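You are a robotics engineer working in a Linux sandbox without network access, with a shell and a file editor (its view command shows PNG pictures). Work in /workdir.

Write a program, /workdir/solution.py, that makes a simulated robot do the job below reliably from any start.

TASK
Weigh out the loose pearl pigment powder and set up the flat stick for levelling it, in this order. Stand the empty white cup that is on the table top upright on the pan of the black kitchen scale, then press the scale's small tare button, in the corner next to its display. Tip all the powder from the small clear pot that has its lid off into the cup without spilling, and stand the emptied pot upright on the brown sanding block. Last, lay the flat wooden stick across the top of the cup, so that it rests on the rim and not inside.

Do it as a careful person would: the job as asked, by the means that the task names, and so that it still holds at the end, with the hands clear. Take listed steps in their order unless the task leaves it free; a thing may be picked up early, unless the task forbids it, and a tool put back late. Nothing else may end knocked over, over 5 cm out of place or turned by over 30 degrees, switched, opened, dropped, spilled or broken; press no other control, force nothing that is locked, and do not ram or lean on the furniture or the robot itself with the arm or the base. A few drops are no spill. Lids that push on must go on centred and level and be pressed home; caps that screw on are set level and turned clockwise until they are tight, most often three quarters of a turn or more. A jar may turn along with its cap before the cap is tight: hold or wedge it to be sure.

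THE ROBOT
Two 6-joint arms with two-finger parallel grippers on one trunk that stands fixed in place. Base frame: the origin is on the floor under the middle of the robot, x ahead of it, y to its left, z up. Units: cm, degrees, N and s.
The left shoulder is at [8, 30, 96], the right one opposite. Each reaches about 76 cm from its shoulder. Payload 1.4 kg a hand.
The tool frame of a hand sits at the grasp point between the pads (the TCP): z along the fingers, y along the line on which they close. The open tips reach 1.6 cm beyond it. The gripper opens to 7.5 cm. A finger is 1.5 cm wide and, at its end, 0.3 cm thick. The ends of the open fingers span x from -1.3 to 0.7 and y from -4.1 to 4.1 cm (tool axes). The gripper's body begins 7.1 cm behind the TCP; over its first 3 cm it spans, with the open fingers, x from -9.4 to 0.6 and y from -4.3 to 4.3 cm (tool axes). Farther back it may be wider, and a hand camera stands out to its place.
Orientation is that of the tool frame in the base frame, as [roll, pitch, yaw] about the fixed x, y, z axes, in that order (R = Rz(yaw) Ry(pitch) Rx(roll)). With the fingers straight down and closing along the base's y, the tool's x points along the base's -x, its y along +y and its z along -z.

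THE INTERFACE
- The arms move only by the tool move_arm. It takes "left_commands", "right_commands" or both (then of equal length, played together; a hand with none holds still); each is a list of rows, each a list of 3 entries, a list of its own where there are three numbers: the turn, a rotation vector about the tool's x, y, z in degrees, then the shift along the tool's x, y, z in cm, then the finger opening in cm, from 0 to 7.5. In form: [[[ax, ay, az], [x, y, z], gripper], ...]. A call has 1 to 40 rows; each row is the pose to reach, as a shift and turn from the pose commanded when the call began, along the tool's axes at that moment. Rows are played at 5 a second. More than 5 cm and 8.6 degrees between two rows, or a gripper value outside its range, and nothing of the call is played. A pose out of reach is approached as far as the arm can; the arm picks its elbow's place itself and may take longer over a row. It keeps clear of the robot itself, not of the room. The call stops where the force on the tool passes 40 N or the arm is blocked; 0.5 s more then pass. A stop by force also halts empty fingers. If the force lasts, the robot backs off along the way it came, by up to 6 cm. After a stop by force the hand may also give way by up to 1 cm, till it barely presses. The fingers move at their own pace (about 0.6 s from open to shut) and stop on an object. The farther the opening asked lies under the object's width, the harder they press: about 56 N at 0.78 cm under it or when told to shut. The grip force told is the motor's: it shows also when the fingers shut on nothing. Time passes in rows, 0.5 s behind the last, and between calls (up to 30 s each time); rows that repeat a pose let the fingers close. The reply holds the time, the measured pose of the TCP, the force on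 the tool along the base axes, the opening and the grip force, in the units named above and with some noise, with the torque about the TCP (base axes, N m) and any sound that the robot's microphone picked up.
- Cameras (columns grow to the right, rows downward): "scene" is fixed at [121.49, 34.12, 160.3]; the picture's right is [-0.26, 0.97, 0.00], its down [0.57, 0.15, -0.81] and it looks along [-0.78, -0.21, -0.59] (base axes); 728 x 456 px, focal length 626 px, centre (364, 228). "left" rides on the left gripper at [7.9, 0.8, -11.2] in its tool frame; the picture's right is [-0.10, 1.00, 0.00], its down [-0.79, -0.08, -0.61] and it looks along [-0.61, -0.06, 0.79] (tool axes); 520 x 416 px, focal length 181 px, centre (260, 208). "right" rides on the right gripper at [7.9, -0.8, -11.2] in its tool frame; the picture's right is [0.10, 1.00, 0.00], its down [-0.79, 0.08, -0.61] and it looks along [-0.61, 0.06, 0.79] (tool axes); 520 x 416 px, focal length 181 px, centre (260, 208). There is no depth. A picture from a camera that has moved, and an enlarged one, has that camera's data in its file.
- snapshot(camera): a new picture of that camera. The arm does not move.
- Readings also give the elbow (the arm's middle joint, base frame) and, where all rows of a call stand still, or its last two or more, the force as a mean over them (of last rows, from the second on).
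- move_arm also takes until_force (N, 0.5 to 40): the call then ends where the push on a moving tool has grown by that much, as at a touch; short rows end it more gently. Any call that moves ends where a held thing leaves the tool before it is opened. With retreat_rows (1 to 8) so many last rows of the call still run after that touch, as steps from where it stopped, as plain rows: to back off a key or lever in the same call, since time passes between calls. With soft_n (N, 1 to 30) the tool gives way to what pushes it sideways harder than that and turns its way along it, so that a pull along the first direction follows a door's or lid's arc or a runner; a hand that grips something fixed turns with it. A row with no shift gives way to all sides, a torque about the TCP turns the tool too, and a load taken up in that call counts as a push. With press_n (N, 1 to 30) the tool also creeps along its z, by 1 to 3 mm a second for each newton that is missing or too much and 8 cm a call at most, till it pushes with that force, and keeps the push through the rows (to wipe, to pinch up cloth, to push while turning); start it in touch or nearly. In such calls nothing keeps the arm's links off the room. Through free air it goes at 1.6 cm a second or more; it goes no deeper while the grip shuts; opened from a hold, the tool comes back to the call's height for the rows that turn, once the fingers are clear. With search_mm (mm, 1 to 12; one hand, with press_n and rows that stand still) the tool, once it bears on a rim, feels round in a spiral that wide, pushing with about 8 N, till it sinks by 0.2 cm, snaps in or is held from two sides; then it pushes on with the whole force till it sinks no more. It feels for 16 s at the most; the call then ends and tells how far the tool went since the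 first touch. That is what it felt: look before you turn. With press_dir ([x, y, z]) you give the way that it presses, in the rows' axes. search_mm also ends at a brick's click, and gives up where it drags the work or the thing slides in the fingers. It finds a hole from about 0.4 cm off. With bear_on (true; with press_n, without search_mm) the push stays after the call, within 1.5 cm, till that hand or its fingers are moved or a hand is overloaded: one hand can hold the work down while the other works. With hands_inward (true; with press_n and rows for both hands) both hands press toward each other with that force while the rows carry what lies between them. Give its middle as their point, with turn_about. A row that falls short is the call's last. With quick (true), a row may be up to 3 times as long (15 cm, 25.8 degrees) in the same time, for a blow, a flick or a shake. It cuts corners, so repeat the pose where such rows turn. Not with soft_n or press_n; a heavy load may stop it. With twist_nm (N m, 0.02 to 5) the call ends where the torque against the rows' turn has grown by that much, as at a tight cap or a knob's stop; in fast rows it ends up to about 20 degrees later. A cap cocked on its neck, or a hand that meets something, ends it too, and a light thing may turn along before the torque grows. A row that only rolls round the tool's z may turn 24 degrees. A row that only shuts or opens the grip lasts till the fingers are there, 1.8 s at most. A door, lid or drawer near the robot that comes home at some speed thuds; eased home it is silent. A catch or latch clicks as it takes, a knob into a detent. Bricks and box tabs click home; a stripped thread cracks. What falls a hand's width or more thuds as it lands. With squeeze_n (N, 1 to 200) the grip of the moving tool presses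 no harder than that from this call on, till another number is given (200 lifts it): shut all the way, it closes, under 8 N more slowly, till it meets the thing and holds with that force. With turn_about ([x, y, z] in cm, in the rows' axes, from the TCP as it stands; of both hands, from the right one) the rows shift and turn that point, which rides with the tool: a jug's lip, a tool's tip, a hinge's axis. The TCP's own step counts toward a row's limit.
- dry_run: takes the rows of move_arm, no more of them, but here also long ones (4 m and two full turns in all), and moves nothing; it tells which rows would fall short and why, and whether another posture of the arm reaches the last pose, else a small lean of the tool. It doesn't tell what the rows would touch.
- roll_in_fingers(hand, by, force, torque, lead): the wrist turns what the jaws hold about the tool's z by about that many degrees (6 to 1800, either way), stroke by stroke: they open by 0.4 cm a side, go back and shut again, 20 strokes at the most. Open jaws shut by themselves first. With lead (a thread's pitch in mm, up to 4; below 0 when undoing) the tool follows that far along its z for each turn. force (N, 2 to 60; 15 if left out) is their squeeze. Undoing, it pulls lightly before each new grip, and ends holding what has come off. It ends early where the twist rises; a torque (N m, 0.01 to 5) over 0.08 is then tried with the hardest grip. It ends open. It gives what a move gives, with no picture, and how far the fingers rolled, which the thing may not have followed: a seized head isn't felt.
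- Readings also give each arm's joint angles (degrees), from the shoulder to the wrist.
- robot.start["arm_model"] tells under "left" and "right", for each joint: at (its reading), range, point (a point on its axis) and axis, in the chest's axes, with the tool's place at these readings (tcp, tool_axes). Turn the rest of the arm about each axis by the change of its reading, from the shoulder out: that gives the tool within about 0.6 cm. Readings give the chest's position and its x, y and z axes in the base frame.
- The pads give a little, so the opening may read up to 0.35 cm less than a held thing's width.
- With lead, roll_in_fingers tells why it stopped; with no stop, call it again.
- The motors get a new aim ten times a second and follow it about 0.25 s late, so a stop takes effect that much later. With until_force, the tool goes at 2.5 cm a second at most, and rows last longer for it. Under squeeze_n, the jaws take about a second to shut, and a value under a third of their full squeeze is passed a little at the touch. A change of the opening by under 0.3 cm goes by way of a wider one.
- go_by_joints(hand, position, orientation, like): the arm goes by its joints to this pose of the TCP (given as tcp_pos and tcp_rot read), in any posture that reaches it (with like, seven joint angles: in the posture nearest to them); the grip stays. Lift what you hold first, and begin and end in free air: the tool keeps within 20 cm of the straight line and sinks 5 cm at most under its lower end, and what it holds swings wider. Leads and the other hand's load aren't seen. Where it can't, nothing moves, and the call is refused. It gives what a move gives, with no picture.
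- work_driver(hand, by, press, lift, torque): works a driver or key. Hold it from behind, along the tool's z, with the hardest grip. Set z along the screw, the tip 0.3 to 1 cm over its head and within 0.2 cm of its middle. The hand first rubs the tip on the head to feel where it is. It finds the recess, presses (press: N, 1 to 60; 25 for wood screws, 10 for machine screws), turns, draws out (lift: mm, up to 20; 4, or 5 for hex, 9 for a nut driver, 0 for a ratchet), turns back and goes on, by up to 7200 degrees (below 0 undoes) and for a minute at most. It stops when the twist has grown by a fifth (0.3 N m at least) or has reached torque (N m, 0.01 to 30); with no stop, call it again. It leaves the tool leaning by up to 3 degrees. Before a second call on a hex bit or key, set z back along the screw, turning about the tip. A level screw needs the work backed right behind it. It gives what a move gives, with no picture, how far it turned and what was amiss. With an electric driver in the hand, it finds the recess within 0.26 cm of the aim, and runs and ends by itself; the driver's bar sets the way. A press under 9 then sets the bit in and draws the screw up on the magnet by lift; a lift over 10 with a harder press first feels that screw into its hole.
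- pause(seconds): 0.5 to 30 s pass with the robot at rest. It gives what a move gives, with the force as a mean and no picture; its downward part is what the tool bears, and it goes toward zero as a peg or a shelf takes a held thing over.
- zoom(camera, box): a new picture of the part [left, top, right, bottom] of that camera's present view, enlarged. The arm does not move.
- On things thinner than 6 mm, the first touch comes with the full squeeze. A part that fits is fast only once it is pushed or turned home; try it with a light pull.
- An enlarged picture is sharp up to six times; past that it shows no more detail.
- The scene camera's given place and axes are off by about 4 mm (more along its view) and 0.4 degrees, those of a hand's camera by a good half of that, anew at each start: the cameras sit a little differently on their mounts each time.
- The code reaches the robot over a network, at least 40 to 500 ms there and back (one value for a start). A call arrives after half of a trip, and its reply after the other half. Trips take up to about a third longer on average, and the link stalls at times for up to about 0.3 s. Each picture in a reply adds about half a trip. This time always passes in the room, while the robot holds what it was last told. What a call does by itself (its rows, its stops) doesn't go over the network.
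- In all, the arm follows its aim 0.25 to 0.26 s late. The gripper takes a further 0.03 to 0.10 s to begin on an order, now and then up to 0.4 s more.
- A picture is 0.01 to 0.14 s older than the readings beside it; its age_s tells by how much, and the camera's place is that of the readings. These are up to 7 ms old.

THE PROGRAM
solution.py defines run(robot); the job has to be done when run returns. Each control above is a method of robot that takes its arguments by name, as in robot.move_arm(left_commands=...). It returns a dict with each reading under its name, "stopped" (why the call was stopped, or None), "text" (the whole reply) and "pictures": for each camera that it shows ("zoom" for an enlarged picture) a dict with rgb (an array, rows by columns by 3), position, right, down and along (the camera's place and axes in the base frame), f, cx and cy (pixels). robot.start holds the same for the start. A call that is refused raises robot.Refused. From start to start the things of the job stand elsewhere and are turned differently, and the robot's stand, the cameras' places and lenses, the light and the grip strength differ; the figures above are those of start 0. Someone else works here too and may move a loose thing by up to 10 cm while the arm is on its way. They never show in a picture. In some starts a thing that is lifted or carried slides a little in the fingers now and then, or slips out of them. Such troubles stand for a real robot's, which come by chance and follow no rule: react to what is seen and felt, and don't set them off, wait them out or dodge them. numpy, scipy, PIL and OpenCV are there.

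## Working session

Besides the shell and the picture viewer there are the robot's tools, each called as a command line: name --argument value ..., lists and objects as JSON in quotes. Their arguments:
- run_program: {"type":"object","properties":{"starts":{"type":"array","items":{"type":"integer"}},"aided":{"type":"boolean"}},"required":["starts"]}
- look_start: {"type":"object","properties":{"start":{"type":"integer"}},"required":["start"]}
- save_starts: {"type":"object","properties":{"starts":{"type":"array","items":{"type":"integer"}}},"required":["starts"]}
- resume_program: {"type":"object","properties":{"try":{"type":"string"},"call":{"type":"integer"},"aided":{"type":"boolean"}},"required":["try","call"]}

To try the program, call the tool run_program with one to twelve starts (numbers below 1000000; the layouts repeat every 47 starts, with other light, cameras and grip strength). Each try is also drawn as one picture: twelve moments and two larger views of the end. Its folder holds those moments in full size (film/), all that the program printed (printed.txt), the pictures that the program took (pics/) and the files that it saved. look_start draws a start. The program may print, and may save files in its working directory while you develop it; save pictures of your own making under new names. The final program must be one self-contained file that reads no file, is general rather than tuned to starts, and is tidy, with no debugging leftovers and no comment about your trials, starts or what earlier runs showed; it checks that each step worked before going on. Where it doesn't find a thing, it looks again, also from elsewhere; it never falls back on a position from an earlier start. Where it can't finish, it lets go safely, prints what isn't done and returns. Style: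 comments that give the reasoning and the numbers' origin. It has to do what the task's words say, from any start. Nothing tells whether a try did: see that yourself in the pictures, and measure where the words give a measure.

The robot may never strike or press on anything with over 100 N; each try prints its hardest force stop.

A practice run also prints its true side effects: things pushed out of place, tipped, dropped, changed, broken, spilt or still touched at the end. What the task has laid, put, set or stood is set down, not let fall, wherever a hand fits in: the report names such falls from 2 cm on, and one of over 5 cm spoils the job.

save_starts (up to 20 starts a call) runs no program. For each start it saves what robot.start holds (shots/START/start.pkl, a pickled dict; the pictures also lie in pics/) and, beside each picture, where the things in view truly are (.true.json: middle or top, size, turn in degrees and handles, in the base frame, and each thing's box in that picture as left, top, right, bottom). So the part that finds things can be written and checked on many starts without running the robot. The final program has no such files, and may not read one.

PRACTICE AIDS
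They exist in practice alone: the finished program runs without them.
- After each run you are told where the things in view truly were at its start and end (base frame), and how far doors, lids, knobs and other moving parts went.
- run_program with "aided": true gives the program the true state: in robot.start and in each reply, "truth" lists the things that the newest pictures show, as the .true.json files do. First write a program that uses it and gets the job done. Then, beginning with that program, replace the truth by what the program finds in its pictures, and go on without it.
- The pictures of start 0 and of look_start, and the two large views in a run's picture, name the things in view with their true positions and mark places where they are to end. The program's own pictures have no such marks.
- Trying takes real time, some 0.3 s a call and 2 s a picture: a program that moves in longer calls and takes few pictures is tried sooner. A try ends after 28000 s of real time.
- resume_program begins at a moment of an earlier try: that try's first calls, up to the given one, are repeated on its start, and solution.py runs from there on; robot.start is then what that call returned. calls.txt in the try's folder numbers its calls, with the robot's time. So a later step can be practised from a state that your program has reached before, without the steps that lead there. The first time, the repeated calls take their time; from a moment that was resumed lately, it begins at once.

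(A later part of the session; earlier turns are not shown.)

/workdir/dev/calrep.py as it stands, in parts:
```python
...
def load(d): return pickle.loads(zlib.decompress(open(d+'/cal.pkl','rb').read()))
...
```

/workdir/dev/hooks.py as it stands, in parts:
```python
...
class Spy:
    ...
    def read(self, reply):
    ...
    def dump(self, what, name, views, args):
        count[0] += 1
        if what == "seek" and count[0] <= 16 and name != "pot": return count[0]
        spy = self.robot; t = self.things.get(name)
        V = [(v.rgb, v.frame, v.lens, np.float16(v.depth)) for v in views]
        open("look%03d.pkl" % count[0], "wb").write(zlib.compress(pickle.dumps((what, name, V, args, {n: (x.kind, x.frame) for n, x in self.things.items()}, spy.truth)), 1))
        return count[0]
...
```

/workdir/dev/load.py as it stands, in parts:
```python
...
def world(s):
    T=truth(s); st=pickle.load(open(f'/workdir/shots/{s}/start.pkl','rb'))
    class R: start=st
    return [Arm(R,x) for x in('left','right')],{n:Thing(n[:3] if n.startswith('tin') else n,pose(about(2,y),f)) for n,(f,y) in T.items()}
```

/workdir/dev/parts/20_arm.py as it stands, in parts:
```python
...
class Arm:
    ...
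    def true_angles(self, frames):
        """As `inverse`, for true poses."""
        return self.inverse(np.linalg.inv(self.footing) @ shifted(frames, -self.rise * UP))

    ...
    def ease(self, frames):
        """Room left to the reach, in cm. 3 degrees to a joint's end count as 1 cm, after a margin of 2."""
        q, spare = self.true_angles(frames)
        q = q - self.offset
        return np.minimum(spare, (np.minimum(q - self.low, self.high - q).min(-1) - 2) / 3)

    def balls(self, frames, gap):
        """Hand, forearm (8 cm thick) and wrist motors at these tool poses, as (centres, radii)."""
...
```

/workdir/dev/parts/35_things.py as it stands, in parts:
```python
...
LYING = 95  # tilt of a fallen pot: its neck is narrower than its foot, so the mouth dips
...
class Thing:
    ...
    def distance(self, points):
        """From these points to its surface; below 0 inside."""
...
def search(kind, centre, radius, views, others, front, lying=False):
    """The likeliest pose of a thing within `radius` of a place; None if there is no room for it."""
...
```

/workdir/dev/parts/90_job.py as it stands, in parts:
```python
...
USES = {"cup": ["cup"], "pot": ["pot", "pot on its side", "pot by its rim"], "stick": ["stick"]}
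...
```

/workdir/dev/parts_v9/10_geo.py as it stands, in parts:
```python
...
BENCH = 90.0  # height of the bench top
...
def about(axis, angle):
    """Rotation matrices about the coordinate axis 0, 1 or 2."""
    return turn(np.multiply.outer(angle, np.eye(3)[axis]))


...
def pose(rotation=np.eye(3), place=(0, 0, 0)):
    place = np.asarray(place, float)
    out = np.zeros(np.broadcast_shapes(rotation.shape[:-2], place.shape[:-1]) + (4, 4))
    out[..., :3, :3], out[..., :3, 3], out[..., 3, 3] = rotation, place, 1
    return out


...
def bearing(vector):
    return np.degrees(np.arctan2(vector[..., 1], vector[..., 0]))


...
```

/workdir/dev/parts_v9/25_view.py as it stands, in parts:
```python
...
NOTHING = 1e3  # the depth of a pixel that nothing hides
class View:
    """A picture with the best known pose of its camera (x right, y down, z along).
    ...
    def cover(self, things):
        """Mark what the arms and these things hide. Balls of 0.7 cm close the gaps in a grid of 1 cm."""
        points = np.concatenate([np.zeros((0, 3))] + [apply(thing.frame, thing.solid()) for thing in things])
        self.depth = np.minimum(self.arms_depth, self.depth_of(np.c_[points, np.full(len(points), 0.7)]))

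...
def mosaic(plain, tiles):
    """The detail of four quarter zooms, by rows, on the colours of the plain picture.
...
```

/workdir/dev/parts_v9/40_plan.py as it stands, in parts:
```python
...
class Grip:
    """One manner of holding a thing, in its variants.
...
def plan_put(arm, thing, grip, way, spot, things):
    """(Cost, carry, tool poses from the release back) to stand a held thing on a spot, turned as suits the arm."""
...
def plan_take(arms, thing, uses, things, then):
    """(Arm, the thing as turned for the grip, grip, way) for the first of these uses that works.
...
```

View /workdir/dev/m0.png

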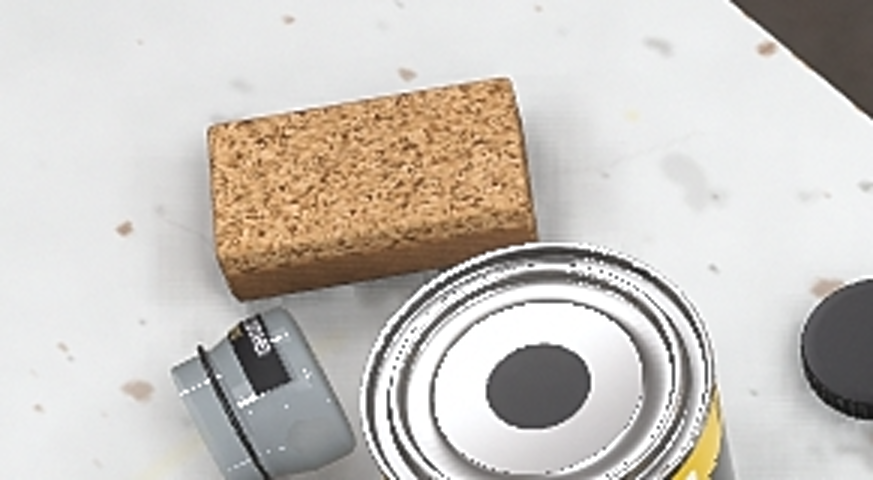

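```bash
cd /workdir; cat dev/parts/37_eyes.py; sed -n 1,60p dev/parts/25_view.py; cat runs/063_start195/pics/170_zoom.json; cat runs/063_start195/pics/169_scene.json
```

```text
FIGURES = np.s_[15:-15, 25:-25]  # of a sight of the display, the middle 1.5 by 3.5 cm, which hold "0 g"


class Eyes:
    """Takes the pictures and keeps `things`, the last seen pose of everything on the bench, by name."""

    def __init__(self, robot, arms):
        self.robot, self.arms, self.things = robot, arms, {}
        self.cal = Calibration(arms)
        self.size = np.array(robot.start["pictures"]["scene"]["rgb"].shape[1::-1] * 2)  # width, height, twice

    def others(self, name=None):
        return [thing for key, thing in self.things.items() if key != name]

    def zoom(self, box):
        return self.robot.zoom(camera="scene", box=[float(b) for b in box])["pictures"]["zoom"]

    def scene_view(self, picture):
        return View(picture, lambda given: given @ self.cal.scene, self.arms)

    def whole(self):
        """All of the scene at twice the camera's resolution, which the spots and the pot's ring need."""
        plain = self.robot.snapshot(camera="scene")["pictures"]["scene"]
        tiles = [self.zoom(self.size * [i, j, i + 1, j + 1] / 2) for j in (0, 1) for i in (0, 1)]
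        return self.scene_view(mosaic(plain, tiles))

    def close_up(self, point, radius):
        whole = self.scene_view(self.robot.start["pictures"]["scene"])
        pixel, depth = whole.project(point)
        half = radius * whole.lens[0, 0] / depth
        pixel = pixel.clip(0, self.size[:2])
        return self.scene_view(self.zoom(np.clip(np.r_[pixel - half, pixel + half], 0, self.size)))

    def hand_view(self, arm, learn=True):
        """With `learn`, the picture also goes into the calibration."""
        picture, q = self.robot.snapshot(camera=arm.side)["pictures"][arm.side], arm.q

        def correct(given):
            return arm.true_pose(q) @ np.linalg.inv(arm.forward(q)) @ given @ arm.mount

        view = View(picture, correct, self.arms, arm)
        self.veil([view])
        return View(picture, correct, self.arms, arm) if learn and self.cal.add(view) else view

    def views(self, point, arm=None, learn=True, radius=16):
        """The hand's picture and the scene round a point. 16 cm take in a thing that was moved by 10."""
        return ([self.hand_view(arm, learn)] if arm else []) + [self.close_up(point, radius)]

    def veil(self, views, name=None):
        """Mark what the arms, and all things but the named one, hide in these views."""
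        for view in views:
            view.cover(self.others(name))

    def chart(self, view):
        self.veil([view])
        self.cal.map = BenchMap(view)

    def seek(self, name, views, centre=(55, 0), radius=75, least=0.0, fallen=False):
        """Search these views, by default over all that the arms reach; True if the thing is there.

        `least` is asked of its score times the share of it that is in sight.
        """
        kind, old = name.split()[0], self.things.get(name)
        self.veil(views, name)
        found = [search(kind, centre, radius, views, self.others(name), self.cal.map.front, lying)
                 for lying in ([False, True] if fallen and kind == "pot" else [False])]
        note("seek", name, [(t.foot, round(float(t.score), 2), t.lies) for t in found if t])
        found = [thing for thing in found if thing and thing.score > ENOUGH[kind]
                 and thing.score * min(1, likeness(kind, thing.frame[None], views)[1][0]) > least]
        if found:
            best = max(found, key=lambda thing: thing.score - 0.05 * thing.lies)  # it has more ways to fit by luck
            self.things[name] = best.turned_like(old) if old else best
        return bool(found)

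    def confirmed(self, name, views):
        """Whether one of the hands' views shows the thing too. To one camera, a piece of clutter can look like it."""
        thing = self.things[name]
        for view in sorted(views, key=lambda view: np.linalg.norm(view.eye - thing.top)):
            self.veil([view], name)
            score, shown = likeness(thing.kind, thing.frame[None], [view], 0.3)
            view.maps.clear()  # they are large, and there are many views
            if score * shown > 0.15:
                return True
        note("NOT CONFIRMED", name)
        return False

    def fit_near(self, old, views):
        """(The thing fitted near a pose, how much higher than believed the hand must stand for that fit).

        Things stand at known heights, so they show the few millimetres that the calibration leaves open.
        """
        hand, believed, fits = views[0], views[0].frame, []
        spread = [0, 0, 4 if old.lies else 0 if old.kind in ROUND else 1.5, 0.3, 0.3, 0]
        for rise in np.linspace(-0.66, 0.66, 7) if hand.arm else [0.0]:
            hand.frame = shifted(believed, rise * UP)
            fits.append((refine(old.kind, old.frame, views, spread), rise))
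        hand.frame = believed
        return max(fits, key=lambda fit: fit[0].score - 0.2 * fit[1] ** 2)

    def look(self, name, views):
        """Look where a thing was, and round it as far as it may have been moved (10 cm, plus 2).

        True: seen; None: its place is hidden; False: gone.
        """
        old, believed = self.things[name], views[0].frame
        self.veil(views, name)
        thing, rise = self.fit_near(old, views)
        far = search(old.kind, old.foot, 12, views, self.others(name), self.cal.map.front, old.lies)
        if far:
            far, far_rise = self.fit_near(far.turned_like(old), views)
            note("far", name, far.foot, round(float(far.score), 2), "near", round(float(thing.score), 2))
            # A move needs a clearly better fit, and more in sight than one corner that would suit both poses.
            in_sight = likeness(old.kind, np.array([thing.frame, far.frame]), views)[1].sum()
            if far.score > max(min(SURE, ENOUGH[old.kind] + 0.1), thing.score + 0.08) and in_sight > 1:
                thing, rise = far, far_rise
        views[0].frame = shifted(believed, rise * UP)
        # The hand's shadow can spoil the colours, so a good outline will do too; but the pot has too little of one.
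        (outline,), (shown,) = likeness(old.kind, thing.frame[None], views, colours=False)
        note("look", name, thing.foot, round(float(thing.score), 2), "outline", round(float(outline), 2), "rise", rise)
        if thing.score < ENOUGH[old.kind] and (outline < 0.3 or old.kind == "pot"):
            views[0].frame = believed
            return None if shown < 0.45 else False
        self.things[name] = thing
        if views[0].arm:
            views[0].arm.rise += rise
        return True

    def display(self):
        """The dark strokes on the scale's display, at 20 pixels a cm; None if the scene camera cannot see them."""
        scale = self.things["scale"]
        view = self.close_up(scale.at(DISPLAY), 6)
        self.veil([view], "scale")
        points = DISPLAY + grid(np.linspace(1.5, -1.5, 61), np.linspace(3, -3, 121), [0])
        pixels, seen = view.sees(apply(scale.frame, points).reshape(61, 121, 3))
        light = cv2.remap(view.colour.mean(2), pixels, None, cv2.INTER_LINEAR)
        ink = 1 - light / cv2.morphologyEx(light + 0.01, cv2.MORPH_CLOSE, np.ones((11, 11)))  # whatever the glare
        return ink if seen[FIGURES].all() else None

    def reads_like(self, earlier):
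        """False if the display is seen to differ from an earlier sight of it. Even 0 and 8 correlate by only 0.9."""
        now = None if earlier is None else self.display()
        note("display", earlier is not None, now is not None and cv2.matchTemplate(now, earlier[FIGURES], cv2.TM_CCOEFF_NORMED).max())
        return now is None or cv2.matchTemplate(now, earlier[FIGURES], cv2.TM_CCOEFF_NORMED).max() > 0.92

    def in_hand(self, name, expected, tool, views):
        """The pose of a held thing; None if it does not show between the fingers."""
        self.veil(views, name)
        thing = search_held(name, expected, tool, views)
        note("in hand", name, thing.foot, (np.linalg.inv(expected) @ thing.frame)[:3, 3], turn_of(np.linalg.inv(expected) @ thing.frame), round(float(thing.score), 2))
        return thing if thing.score > ENOUGH[name] else None


# ---------------------------------------------------------------------------------------------------- pictures

NOTHING = 1e3  # the depth of a pixel that nothing hides


class View:
    """A picture with the best known pose of its camera (x right, y down, z along).

    `correct` turns the camera's pose as given into that pose; `holder` is the arm that carries the camera.
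    """

    def __init__(self, picture, correct, arms, holder=None):
        self.arm, self.q = holder, holder.q if holder else None
        self.raw, self.shape = picture["rgb"], picture["rgb"].shape[:2]
        axes = np.transpose([picture[k] for k in ("right", "down", "along")])
        self.given = pose(Rotation.from_matrix(axes).as_matrix(), picture["position"])
        self.frame, self.correct = correct(self.given), correct
        f, cx, cy = picture["f"], picture["cx"] - 0.5, picture["cy"] - 0.5  # OpenCV counts from a pixel's middle
        self.lens = np.array([[f, 0, cx], [0, f, cy], [0, 0, 1]])
        # Exposure and colour cast vary. The palest part of a picture is the white bench, so that is set to 1.
        sample = self.raw[::4, ::4].reshape(-1, 3)
        palest = sample[sample[:, 2] >= np.percentile(sample[:, 2], 85)]
        self.white = np.float32(np.median(palest, axis=0).clip(20))
        self.depth = self.arms_depth = self.depth_of(np.concatenate([arm.body() for arm in arms]))
        self.maps = {}

    @property
    def colour(self):
        return self.raw / self.white

    @property
    def rgb(self):
        return np.uint8((200 * self.colour).clip(0, 255))

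    @property
    def eye(self):
        return self.frame[:3, 3]

    @property
    def hidden(self):
        return self.depth < NOTHING

    def project(self, points, frame=None):
        """(Pixels, depths); points behind the camera land far outside the picture."""
        frame = self.frame if frame is None else frame
        p = (points - frame[:3, 3]) @ (frame[:3, :3] @ self.lens.T)
        depth = np.maximum(p[..., 2], 0.5)
        return np.where(p[..., 2:] > 0.5, p[..., :2] / depth[..., None], -1e4), depth

    def rays(self, pixels):
        pixels = np.concatenate([pixels, np.ones(np.shape(pixels)[:-1] + (1,))], -1)
        return pixels @ (self.frame[:3, :3] @ np.linalg.inv(self.lens)).T

    def on_bench(self, pixels):
        rays = self.rays(pixels)
        return self.eye + rays * ((BENCH - self.eye[2]) / rays[..., 2:])

    def depth_of(self, balls):
{"position": [79.37, 37.39, 179.87], "right": [-0.7152, 0.6989, 0.0], "down": [0.5866, 0.6002, -0.5438], "along": [-0.3801, -0.3889, -0.8392], "f": 1035.4, "cx": 728.0, "cy": 456.0, "age_s": 0.047}{"position": [79.37, 37.39, 179.87], "right": [-0.7152, 0.6989, 0.0], "down": [0.5866, 0.6002, -0.5438], "along": [-0.3801, -0.3889, -0.8392], "f": 517.7, "cx": 364.0, "cy": 228.0, "age_s": 0.031}
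```

```bash
cd /workdir; sed -n 110,278p dev/parts/35_things.py; sed -n 60,133p dev/parts/25_view.py
```

```text
    def end(radius, z, n):
        """The outline of a round end: its far half if the end faces the camera, else its near half."""
        far = (above - z) * (z - height / 2) > 0
        return strokes(radius * heading(facing + 180 * far + np.linspace(-80, 80, n + 1)) + z * UP)

    def sides(low, high, n):
        radius, z = np.linspace(low, high, n + 1).T
        return np.concatenate([strokes(wall(radius, z, side)) for side in (-1, 1)], 1)

    def circle(radius, z, n):
        return rounded(radius, radius, radius, z, n)[:, 0]

    def border(by, z, n):
        return rounded(length + by, width + by, width / 2, z, n)[:, 0]

    if kind == "cup":  # white, with a rolled rim and a step in its wall
        across, z = grid(np.linspace(-0.7, 0.7, 5), [2, 4, 6, 8.5]).T
        edges = [ring(4.28, 9.42, 36, above > 9.42), ring(3.8, 6.15, 10), ring(2.85, 0.1, 8),
                 sides((2.9, 0.4), (3.65, 5.8), 5), sides((3.85, 6.4), (4.15, 9.1), 3)]
        paints = [("pale", 0.4, wall(2.8 + taper * z, z, across)),
                  ("pale", 0.3, wall(3.6, 9.0, np.linspace(-1, 1, 16), above > 9.0))]
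    elif kind == "pot":  # clear, with a black ring below its neck whose far half shows from 13 degrees above
        whole = above > 3.22 + 0.23 * away
        edges = [ring(2.65, 3.22, 28, whole), end(2.45, 4.4, 12), end(2.6, 0.12, 12),
                 sides((2.78, 0.7), (2.78, 2.4), 3)]
        band = wall(2.65, 3.22, np.linspace(-1, 1, 30), whole)
        paints = [("dark", 0.4, band), ("line", 0.4, band)]
    elif kind == "tin":  # with a yellow band round the top of its label
        edges = [ring(5.3, height, 28, above > height), ring(5.35, 0.2, 14), sides((5.3, 1), (5.3, 11), 7)]
        paints = [("warm", 0.5, wall(5.3, 10.5, np.linspace(-0.8, 0.8, 12))),
                  ("warm", -0.5, wall(5.3, 5, np.linspace(-0.8, 0.8, 6)))]
    elif kind == "lid":
        edges = [ring(2.7, height, 20, True), ring(2.75, 0, 10)]
        paints = [("dark", 0.5, circle(1.8, height, 8)), ("dark", -0.5, circle(4, 0.5, 12))]
    elif kind == "block":  # its top, and the lower edges of the sides that face the camera
        top = rounded(length, width, 0.3, height, 36)
        outward = np.cross(top[:, 1] - top[:, 0], UP)
        near = (eyes @ outward.T > (top[:, 0] * outward).sum(1))[..., None, None]
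        edges = [np.broadcast_to(top, (len(eyes),) + top.shape), top - near * (height - 0.15) * UP]
        paints = [("warm", 0.7, grid(np.linspace(-4.8, 4.8, 5), [-2.4, 0, 2.4], [height])),
                  ("warm", -0.7, border(3.0, 1.5, 16))]
    elif kind == "stick":
        edges = [rounded(length, width, width, 0.1, 60)]
        paints = [("warm", 0.7, grid(np.linspace(-9.2, 9.2, 9), [-0.6, 0.6], [0.1])),
                  ("warm", -0.4, border(0.9, 0.1, 20))]
    else:  # the scale's black top, its pale display and its button
        edges = [rounded(length, width, 2.0, height, 48), rounded(1.22, 3.02, 0.01, height, 24, DISPLAY[:2]),
                 rounded(0.85, 0.85, 0.85, 2.05, 10, BUTTON[:2])]
        paints = [("dark", 0.6, grid(np.linspace(-10, 10, 5), np.linspace(-7.5, 7.5, 4), [height])),
                  ("dark", -0.6, border(2.5, 0.9, 20)), ("pale", 0.2, DISPLAY + grid([0], [-2.4, 2.4], [0]))]
    return np.concatenate(edges, -3), paints


def likeness(kind, frames, views, coarse=0.1, colours=True):
    """(How well the views show such a thing at each pose, how many whole outlines' worth of it is in sight).

    The score is the mean agreement of its strokes with the pictures' edges, less the shares of the colours
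    that are wrong. `coarse` is the misfit, in cm, that still counts as agreement.
    """
    sums, counts = 0, 0
    for view in views:
        eyes = ((view.eye - frames[:, :3, 3])[:, None] @ frames[:, :3, :3])[:, 0]
        distance = np.linalg.norm(eyes, axis=1)
        per_cm = view.lens[0, 0] / np.median(distance)
        edges, paints = looks(kind, eyes)
        ends = apply(frames, edges.reshape(edges.shape[:-3] + (-1, 3)))
        pixels, seen = view.sees((ends[:, 0::2] + ends[:, 1::2]) / 2)
        along = view.project(ends)[0] @ (1, 1j)
        along = (along[:, 1::2] - along[:, 0::2]) ** 2
        blur = 2 ** int(np.clip(round(np.log2(coarse * per_cm)), 0, 3))
        field = cv2.remap(view.edges(blur), pixels, None, cv2.INTER_LINEAR)
        terms = [((field[..., 0] * along.real + field[..., 1] * along.imag) / (abs(along) + 1e-9), seen)]
        for name, share, points in paints if colours else []:
            pixels, seen = view.sees(apply(frames, points))
            paint = cv2.remap(view.paint(name, per_cm), pixels, None, cv2.INTER_LINEAR)
            terms.append((share * (paint - (share > 0)), seen))
        # A flat top tells nothing from under 9 degrees above it, and counts in full from 17 degrees on. The
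        # pot's ring, 0.3 cm wide, melts away in a hand's picture as it shrinks from 2 pixels to 1.5.
        weight = 1.0 if kind in ROUND else np.clip((eyes[:, 2] - SIZES[kind][2]) / distance / 0.15 - 1, 0, 1)
        if kind == "pot" and view.arm:
            weight = np.clip(2 * (0.3 * view.lens[0, 0] / distance - 1.5), 0, 1)
        sums = sums + weight * np.array([(value * seen).mean(1) for value, seen in terms])
        counts = counts + weight * np.array([seen.mean(1) for _, seen in terms])
    # A scrap of outline fits anywhere, so the score fades where less than half of one is in sight.
    score = (sums / np.maximum(counts, 0.05)).sum(0) * np.minimum(1, counts[0] / 0.5)
    return score - 0.3 * np.clip(1 - counts[0] / 0.25, 0, 1), counts[0]


def refine(kind, frame, views, spread):
    """The best pose near this one; `spread` is the doubt about its turn and place, along the base's axes.

    Each round scatters poses about the best eighth of the round before, and looks more sharply as they close in.
    """
    random, mean, sigma = np.random.default_rng(0), np.zeros(6), np.ones(6)
    spread = np.array(spread, float)
    reach = spread * np.r_[[np.radians(max(SIZES[kind]))] * 3, 1, 1, 1]

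    def moved(by):
        return pose(turn(by[..., :3]) @ frame[:3, :3], frame[:3, 3] + by[..., 3:])

    for _ in range(9):
        samples = (mean + sigma * random.normal(size=(40 * np.count_nonzero(spread), 6))) * (spread > 0)
        scores = likeness(kind, moved(samples * spread), views, 0.5 * (sigma * reach).max())[0]
        best = samples[np.argsort(0.003 * (samples ** 2).sum(1) - scores)[:len(samples) // 8]]
        mean, sigma = best.mean(0), 0.25 * sigma + 0.75 * best.std(0)
    return Thing(kind, moved(mean * spread), likeness(kind, moved(mean * spread)[None], views)[0][0])


def free_places(kind, feet, others, lying):
    """Of these places on the bench, those with room for such a thing, raised to what it would rest on."""
    for other in sorted(others, key=lambda thing: thing.top[2]):
        outside = other.distance(feet * (1, 1, 0) + (other.top[2] - 0.05) * UP)
        if other.kind in RESTS_ON.get(kind, ()) and not (lying and other.kind == "tin"):
            feet[outside < 0, 2] = other.top[2]
        if other.kind != "stick" and kind not in RESTS_ON.get(other.kind, ()):
            apart = (feet[:, 2] >= other.top[2]) | (feet[:, 2] + SIZES[kind][2] < other.foot[2])
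            feet = feet[apart | (outside > SIZES[kind][1] - 1)]
    return feet


def search(kind, centre, radius, views, others, front, lying=False):
    """The likeliest pose of a thing within `radius` of a place; None if there is no room for it."""
    # Steps of place and turn that move an outline by less than the width of its finest part, and the turns to
    # try: up to a right angle either way, as the scale's display faces the robot and the rest are symmetric.
    step, turn_step, span = {"scale": (1.2, 8, 88), "block": (1.0, 15, 90), "stick": (0.7, 4, 90),
                             "pot": (0.42, 15, 180) if lying else (0.3, 0, 0)}.get(kind, (0.5, 0, 0))
    feet = grid(*[np.arange(-radius, radius + step, step)] * 2, [0])
    feet = feet[np.linalg.norm(feet, axis=1) <= radius] + (*centre[:2], BENCH)
    feet = free_places(kind, feet[(feet[:, 0] > front) & (feet[:, 0] < FAR)], others, lying)
    if kind == "stick":  # it has many turns to try, so leave out the places that do not look like wood
        sights = [(view.paint("warm", 1), *view.sees(feet[None])) for view in views]
        warm = [seen & (cv2.remap(paint, pixels, None, cv2.INTER_LINEAR) > 0.1) for paint, pixels, seen in sights]
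        feet = feet[(np.any(warm, 0) | ~np.any([seen for _, _, seen in sights], 0) & (radius < 20))[0]]
    if not len(feet):
        return None
    stances = pose(about(2, np.arange(-span, span + 1, turn_step or 1)))
    if lying:
        stances = stances @ pose(about(1, LYING), (-SIZES[kind][2] / 2, 0, SIZES[kind][0]))
    batches = np.array_split(feet, len(feet) * len(stances) // 1500 + 1)
    scores = np.concatenate([likeness(kind, shifted(stances, part[:, None]).reshape(-1, 4, 4), views, 0.35 * step)[0]
                             for part in batches]).reshape(len(feet), -1)
    frames, favour = shifted(stances[scores.argmax(1)], feet), RAISED * (feet[:, 2] > BENCH + 8)
    scores, found = scores.max(1) + favour, []
    for _ in range(6):  # the best of the coarse scores need not be the best of the sharp ones
        k = scores.argmax()
        found.append((refine(kind, frames[k], views, [0, 0, turn_step / 2, step / 2, step / 2, 0]), favour[k]))
        apart = (feet - feet[k]) @ frames[k, :3, :3] / (SIZES[kind][0] / SIZES[kind][1], 1, 1)
        scores[np.linalg.norm(apart, axis=1) < 3 * step] = -np.inf
    return max(found, key=lambda pair: pair[0].score + pair[1])[0]


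def search_held(kind, expected, tool, views):
    """The likeliest pose of a held thing, which may have slid along the pads and swivelled between them."""
    # The cup and the stick are pinched at one end and can hang askew; the pot is held across its middle.
    turn_step, spread = {"cup": (4, [3, 3, 0, 0.4, 0.4, 0.4]), "pot": (7.5, [1.5, 1.5, 0, 0.2, 0.2, 0.2]),
                         "stick": (2, [1, 1, 2, 0.5, 0.5, 0.1])}[kind]
    near = refine(kind, expected, views, spread)
    if likeness(kind, expected[None], views)[1][0] < 0.7:  # only a place that is mostly in sight can show as empty
        return near
    along = np.arange(-3.5, 3.6, 0.5)  # any farther, and it would be out of the pads
    slides = grid(along, [0], along, np.arange(-32, 33, turn_step))
    frames = tool @ pose(about(1, slides[:, 3]), slides[:, :3]) @ np.linalg.inv(tool) @ expected
    between = Thing(kind, np.eye(4)).distance(apply(np.linalg.inv(frames) @ tool, [(0, 0, 0)])[:, 0]) < 1.0
    scores, shown = likeness(kind, frames, views, 0.3)
    scores = scores * np.sqrt(shown) - 0.02 * np.linalg.norm(slides[:, :3], axis=1) - 0.003 * abs(slides[:, 3])
    best = np.argsort(np.where(between, -scores, np.inf))[:3]
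    far = max((refine(kind, frames[k], views, spread) for k in best), key=lambda thing: thing.score)
    # A slide must fit clearly better; all the more for the pot, whose ring the black fingers can mimic.
    return far if far.score > near.score + (0.25 if kind == "pot" else 0.08) else near
    def depth_of(self, balls):
        """For each pixel, the depth from which on these balls (x, y, z, radius) hide things."""
        pixels, depths = self.project(balls[:, :3])
        out = np.full(self.shape, NOTHING, np.float32)
        for k in np.argsort(-depths):
            if depths[k] > balls[k, 3] + 0.5 and abs(pixels[k]).max() < 5e3:
                size = int(self.lens[0, 0] * balls[k, 3] / depths[k])
                # 0.8 cm deeper than it is, so that a ball does not hide what merely touches it.
                cv2.circle(out, pixels[k].astype(int).tolist(), size, depths[k] + 0.8, -1)
        return out

    def cover(self, things):
        """Mark what the arms and these things hide. Balls of 0.7 cm close the gaps in a grid of 1 cm."""
        points = np.concatenate([np.zeros((0, 3))] + [apply(thing.frame, thing.solid()) for thing in things])
        self.depth = np.minimum(self.arms_depth, self.depth_of(np.c_[points, np.full(len(points), 0.7)]))

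    def sees(self, points):
        """The pixels of these points, and whether they are in the picture and not hidden."""
        pixels, depth = self.project(points)
        pixels = np.float32(pixels)
        return pixels, cv2.remap(self.depth, pixels, None, cv2.INTER_NEAREST) > depth

    def edges(self, blur):
        """Edge directions as vectors at twice their angle, so that light and dark sides count alike.

        A white cup on a white bench has faint edges, so all that stand out from the grain get about the length
        1. Shadows and shading are told from edges by being just as steep in a much softer copy.
        """
        if blur not in self.maps:
            sigma = max(0.7, blur / 4)
            planes = cv2.split(np.sqrt(self.colour))
            square, soft = (sum((cv2.Sobel(plane, -1, 0, 1) - 1j * cv2.Sobel(plane, -1, 1, 0)) ** 2
                                for plane in (cv2.GaussianBlur(plane, (0, 0), s) for plane in planes))
                            for s in (sigma, 3 * sigma + 1))
            power = abs(square)
            sharp = (power - 1.5 * abs(soft)).clip(0)
            grain = 3 * float(np.percentile(power[::3, ::3], 35)) + 0.002
            crest = cv2.dilate(sharp, np.ones((3, 3)))
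            unit = square / (power + 1e-9) * sharp / (0.7 * sharp + 0.3 * crest + grain)
            field = cv2.GaussianBlur(np.float32(np.dstack([unit.real, unit.imag])), (0, 0), blur) * blur ** 0.7
            self.maps[blur] = field / np.linalg.norm(field, axis=2, keepdims=True).clip(1)
        return self.maps[blur]

    def paint(self, name, per_cm):
        """How far, from 0 to 1, each pixel is "dark", "pale", "warm" (wood, cork, yellow) or on a dark "line".

        The bench has lightness 1 and warmth 0. Each limit is a ramp, so that glare or shade costs only a little.
        """
        size = 2 * int(0.3 * per_cm + 1) + 1 if name == "line" else 0  # twice the width of the pot's black ring
        if (name, size) not in self.maps:
            red, _, blue = np.moveaxis(cv2.GaussianBlur(self.colour, (0, 0), 0.55), 2, 0) + 0.02
            warmth, light = 1 - blue / red, np.maximum(red, blue)
            if name == "line":
                around = cv2.morphologyEx(light, cv2.MORPH_CLOSE, np.ones((size, size)))
                ramps = [(0.95 - light / around) / 0.25, (0.6 - light) / 0.15]
            else:
                burnt = np.clip(self.raw[..., 0] / 13 - 18, 0, 1)  # red stops at about 250, which hides some warmth
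                ramps = {"dark": [(0.55 - light) / 0.2, (0.45 - warmth) / 0.15],
                         "pale": [(light - 0.25) / 0.15, (0.22 - abs(warmth)) / 0.08],
                         "warm": [(light - 0.25) / 0.1, (warmth - 0.1) / 0.1 + burnt]}[name]
            self.maps[name, size] = np.float32(np.prod(np.clip(ramps, 0, 1), axis=0))
        return self.maps[name, size]


def mosaic(plain, tiles):
    """The detail of four quarter zooms, by rows, on the colours of the plain picture.

    Each zoom has its own exposure, and one that is mostly dark background burns out the light things in it.
    """
    rgb = cv2.resize(np.float32(plain["rgb"]), [2 * n for n in tiles[0]["rgb"].shape[1::-1]])
    for part, tile in zip([part for half in np.vsplit(rgb, 2) for part in np.hsplit(half, 2)], tiles):
        sharp = np.float32(tile["rgb"]) + 1
        part[:] = sharp * cv2.GaussianBlur(part, (0, 0), 4) / cv2.GaussianBlur(sharp, (0, 0), 4)
    return dict(tiles[0], rgb=rgb)
```

```bash
cd /workdir; cat > dev/t66.py <<'E'
__name__='x'
exec(open('/workdir/dev/load.py').read())
exec(open('/workdir/dev/parts/90_job.py').read())
import PIL.Image
d='/workdir/runs/063_start195/pics/'
def pic(n):
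    f=glob.glob(d+f'{n:03d}_*.png')[0]; p=json.load(open(f[:-3]+'json')); p['rgb']=np.array(PIL.Image.open(f).convert('RGB')); return p
arms,W=world(195%47)
for a in arms: a.reply=dict(a.reply)
v=View(mosaic(pic(169),[pic(n) for n in (170,171,172,173)]),lambda g:g,arms)
v.arms_depth=v.depth=np.full(v.shape,NOTHING,np.float32)
W['cup']=Thing('cup',pose(place=(52.9,3,91.8))); del W['pot']
v.cover(list(W.values()))
for lying in (False,True):
    t=search('pot',(57,-22),12,[v],list(W.values()),30,lying); print(lying,t.foot,t.top,t.score,bearing(t.frame[:3,2]))
W['pot']=t
others=[x for n,x in W.items() if n!='pot']
for tin in ('tinR','tinL'):
    spot=W[tin].top
    def then(arm,thing,grip,way):
        c=plan_put(arm,thing,grip,way,spot,others)[0]; print('   ',arm.side,grip.opening,np.round((thing.frame@way[0])[:3,2],2),c); return c
    try: r=plan_take(arms,t,USES['pot'],others,then); print(tin,'ok',r[0].side)
    except Trouble as e: print(tin,e)
pickle.dump({n:(x.kind,x.frame) for n,x in W.items()},open('/workdir/dev/w195.pkl','wb'))
E
python3 dev/t66.py
```

```text
False [ 51.57 -23.59  90.  ] [ 51.57 -23.59  94.4 ] -0.048423840224286224 0.0
True [ 56.8  -25.41  92.8 ] [ 61.03 -26.56  92.42] 0.4572904209166501 -15.207954252114673
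tinR no arm can both take the pot and bring it where it is to go
tinL no arm can both take the pot and bring it where it is to go
```

```bash
cd /workdir; cat > dev/t67.py <<'E'
__name__='x'
exec(open('/workdir/dev/load.py').read())
exec(open('/workdir/dev/parts/90_job.py').read())
arms,_=world(195%47)
W={n:Thing(k,f) for n,(k,f) in pickle.load(open('/workdir/dev/w195.pkl','rb')).items()}
t=W['pot']; others={n:x for n,x in W.items() if n!='pot'}
print(arms[1].low,arms[1].high)
g=Grip('pot on its side')
frames=t.frame@pose(about(2,np.arange(-180,180,10)))
picks=frames[:,None,None]@g.ways
for arm in arms:
    e=arm.ease(picks.reshape(-1,4,4)).reshape(picks.shape[:3]).min(-1)
    for i,j in np.argwhere(e>-3):
        P,R=arm.balls(picks[i,j],g.opening); w=np.where(R<.5,2.2,1)
        c={n:round(float(((x.distance(P)-R)*w).min()),1) for n,x in others.items()}
        b=round(float(((P[...,2]-BENCH-R)*w).min()),1)
        if b>0 and min(c.values())>-2: print(arm.side,i*10-180,j*10-60,picks[i,j,0,:3,2],'ease %.1f'%e[i,j],'bench',b,min(c,key=c.get),min(c.values()),arm.true_angles(picks[i,j,0])[0])
E
python3 dev/t67.py | head -70
```

```text
[-148.  -88.    2.  -88.    2. -118.] [173. 118. 175.  88. 178. 118.]
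right 0 110 [ 0.25 -0.07 -0.97] ease -2.9 bench 2.8 tinR 0.7 [ 4.45 66.5  13.77 85.57 95.   19.04]
right 10 110 [ 0.29  0.09 -0.95] ease -1.3 bench 1.5 block 0.9 [ 1.31 66.28 13.77 82.69 85.27 19.43]
right 20 110 [ 0.34  0.24 -0.91] ease 0.4 bench 0.2 block 0.3 [-1.83 55.44 36.8  67.77 75.43 20.37]
```

```bash
cd /workdir; nproc; cat > dev/t68.py <<'E'
__name__='x'
exec(open('/workdir/dev/load.py').read())
exec(open('/workdir/dev/parts/90_job.py').read())
arms,W=world(195%47); arm=arms[1]
def lying(x,y,h): return Thing('pot',pose(about(2,h),(x,y,BENCH))@pose(about(1,LYING),(-2.2,0,2.8)))
tin=Thing('tin',pose(place=(55,-5,BENCH)))
for d in (32,36,40,44,48,52,56,60,64):
    row=[]
    for h in range(0,181,20):
        t=lying(8+d,-35,h)
        def then(arm,thing,grip,way): return plan_put(arm,thing,grip,way,tin.top,[tin])[0]
        try: r=plan_take([arm],t,['pot on its side'],[tin],then); row.append('%4.0f'%np.degrees(np.arccos(-r[3][0][2,2])))
        except Trouble: row.append('   -')
    print(d,*row)
E
time python3 dev/t68.py; grep -n "front" dev/parts/30_cal.py; grep -l "LOST" runs/*/log.txt | xargs grep -H "LOST" | cut -c1-160
```

```text
2
32  100   90   90   70   70   60   70   50   50   50
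36  100  100   90   80   70   70   60   50   50   50
40  100  100  100   90   70   90   60   50   50   50
44    -    -  100  100   70   80   60   50   50   50
48    -    -    -    -  100   70   60   50   50   50
52    -    -    -    -    -   70    -    -    -    -
56    -    -    -    -    -    -    -    -    -    -
60    -    -    -    -    -    -    -    -    -    -
64    -    -    -    -    -    -    -    -    -    -
46:        self.front = self.CORNER[0] + self.CELL * np.argmax(self.valid.mean(1) > 0.15) - 1.5
runs/017_start14/log.txt:LOST pot stopped in row 18 (right hand): the held thing left the tool; the commanded pose is now the measured one 1.97
runs/017_start9/log.txt:LOST pot stopped in row 8 (right hand): the held thing left the tool; the commanded pose is now the measured one 2.23
runs/018_start6/log.txt:LOST pot stopped in row 16 (left hand): the held thing left the tool; the commanded pose is now the measured one 2.86
runs/019_start0/log.txt:LOST pot None 0.0
runs/019_start12/log.txt:LOST stick None 0.0
runs/019_start19/log.txt:LOST cup None 0.0
runs/019_start2/log.txt:LOST pot None 0.0
runs/019_start7/log.txt:LOST pot None 0.0
runs/019_start8/log.txt:LOST pot None 0.01
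runs/023_start7/log.txt:LOST pot None 0.0
runs/023_start8/log.txt:LOST pot None 0.02
runs/024_start15/log.txt:LOST pot None 0.02
runs/024_start2/log.txt:LOST pot None 0.0
runs/024_start26/log.txt:LOST cup None 0.0
runs/024_start7/log.txt:LOST pot None 0.0
runs/024_start7/log.txt:LOST pot stopped in row 21 (right hand): the held thing left the tool; the commanded pose is now the measured one 2.92
runs/024_start8/log.txt:LOST pot None 0.0
runs/025_start77/log.txt:LOST pot stopped in row 10 (left hand): the held thing left the tool; the commanded pose is now the measured one 2.89
runs/029_start71/log.txt:LOST pot stopped in row 12 (right hand): the held thing left the tool; the commanded pose is now the measured one 2.15
runs/059_start89/log.txt:LOST pot stopped in row 13 (left hand): the held thing left the tool; the commanded pose is now the measured one 1.98
real	0m5.396s
user	0m5.439s
sys	0m0.120s
```

```bash
cd /workdir; cp -r dev/parts dev/parts_v10; python3 - <<'E'
import sys
sys.path.insert(0,'/workdir/dev')
from ed import sub
import inspect; print(inspect.getsource(sub))
E
sed -n 25,50p dev/parts/30_cal.py
```

```text
def sub(p,a,b):
    p='/workdir/dev/parts/'+p if '/' not in p else p
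    s=open(p).read(); assert s.count(a)==1,(p,a,s.count(a)); open(p,'w').write(s.replace(a,b))

    return 0.5 * (before - after) / (before - 2 * at + after - 1e-9)


class BenchMap:
    """A plan of the spots, rows along x and columns along y, over all of the bench that the hands can see."""

    CORNER, SIZE = np.array([25.0, -85.0, BENCH]), (1130, 600)
    CELL = 0.15  # about one pixel of a hand camera at 30 cm

    def __init__(self, view):
        self.source = view.frame
        warp, flags = self.homography(view), cv2.INTER_LINEAR | cv2.WARP_INVERSE_MAP
        flat = cv2.warpPerspective(view.rgb, warp, self.SIZE, flags=flags, borderMode=cv2.BORDER_REPLICATE)
        seen = cv2.warpPerspective(np.float32(~view.hidden), warp, self.SIZE, flags=flags) > 0.5
        self.valid = bare_bench(flat, seen, 21, 13)
        self.spots = speckles(flat, 25) * self.valid
        # Marks that are over 4.5 cm long are no spots but the edges of pale things that were not recognised.
        _, marks, boxes, _ = cv2.connectedComponentsWithStats(np.uint8(self.spots > 0.08))
        edges = (boxes[:, 2:4].max(1) > 4.5 / self.CELL)[marks] & (marks > 0)
        self.spots[cv2.dilate(np.uint8(edges), np.ones((21, 21))) > 0] = 0
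        # The bench's near edge: the first row with some bench in it, less the margin that `bare_bench` cut off.
        self.front = self.CORNER[0] + self.CELL * np.argmax(self.valid.mean(1) > 0.15) - 1.5

    def homography(self, view):
        """From the plan's pixels to the picture's."""
        plan = np.column_stack([(0, self.CELL, 0), (self.CELL, 0, 0), self.CORNER - view.eye])
```

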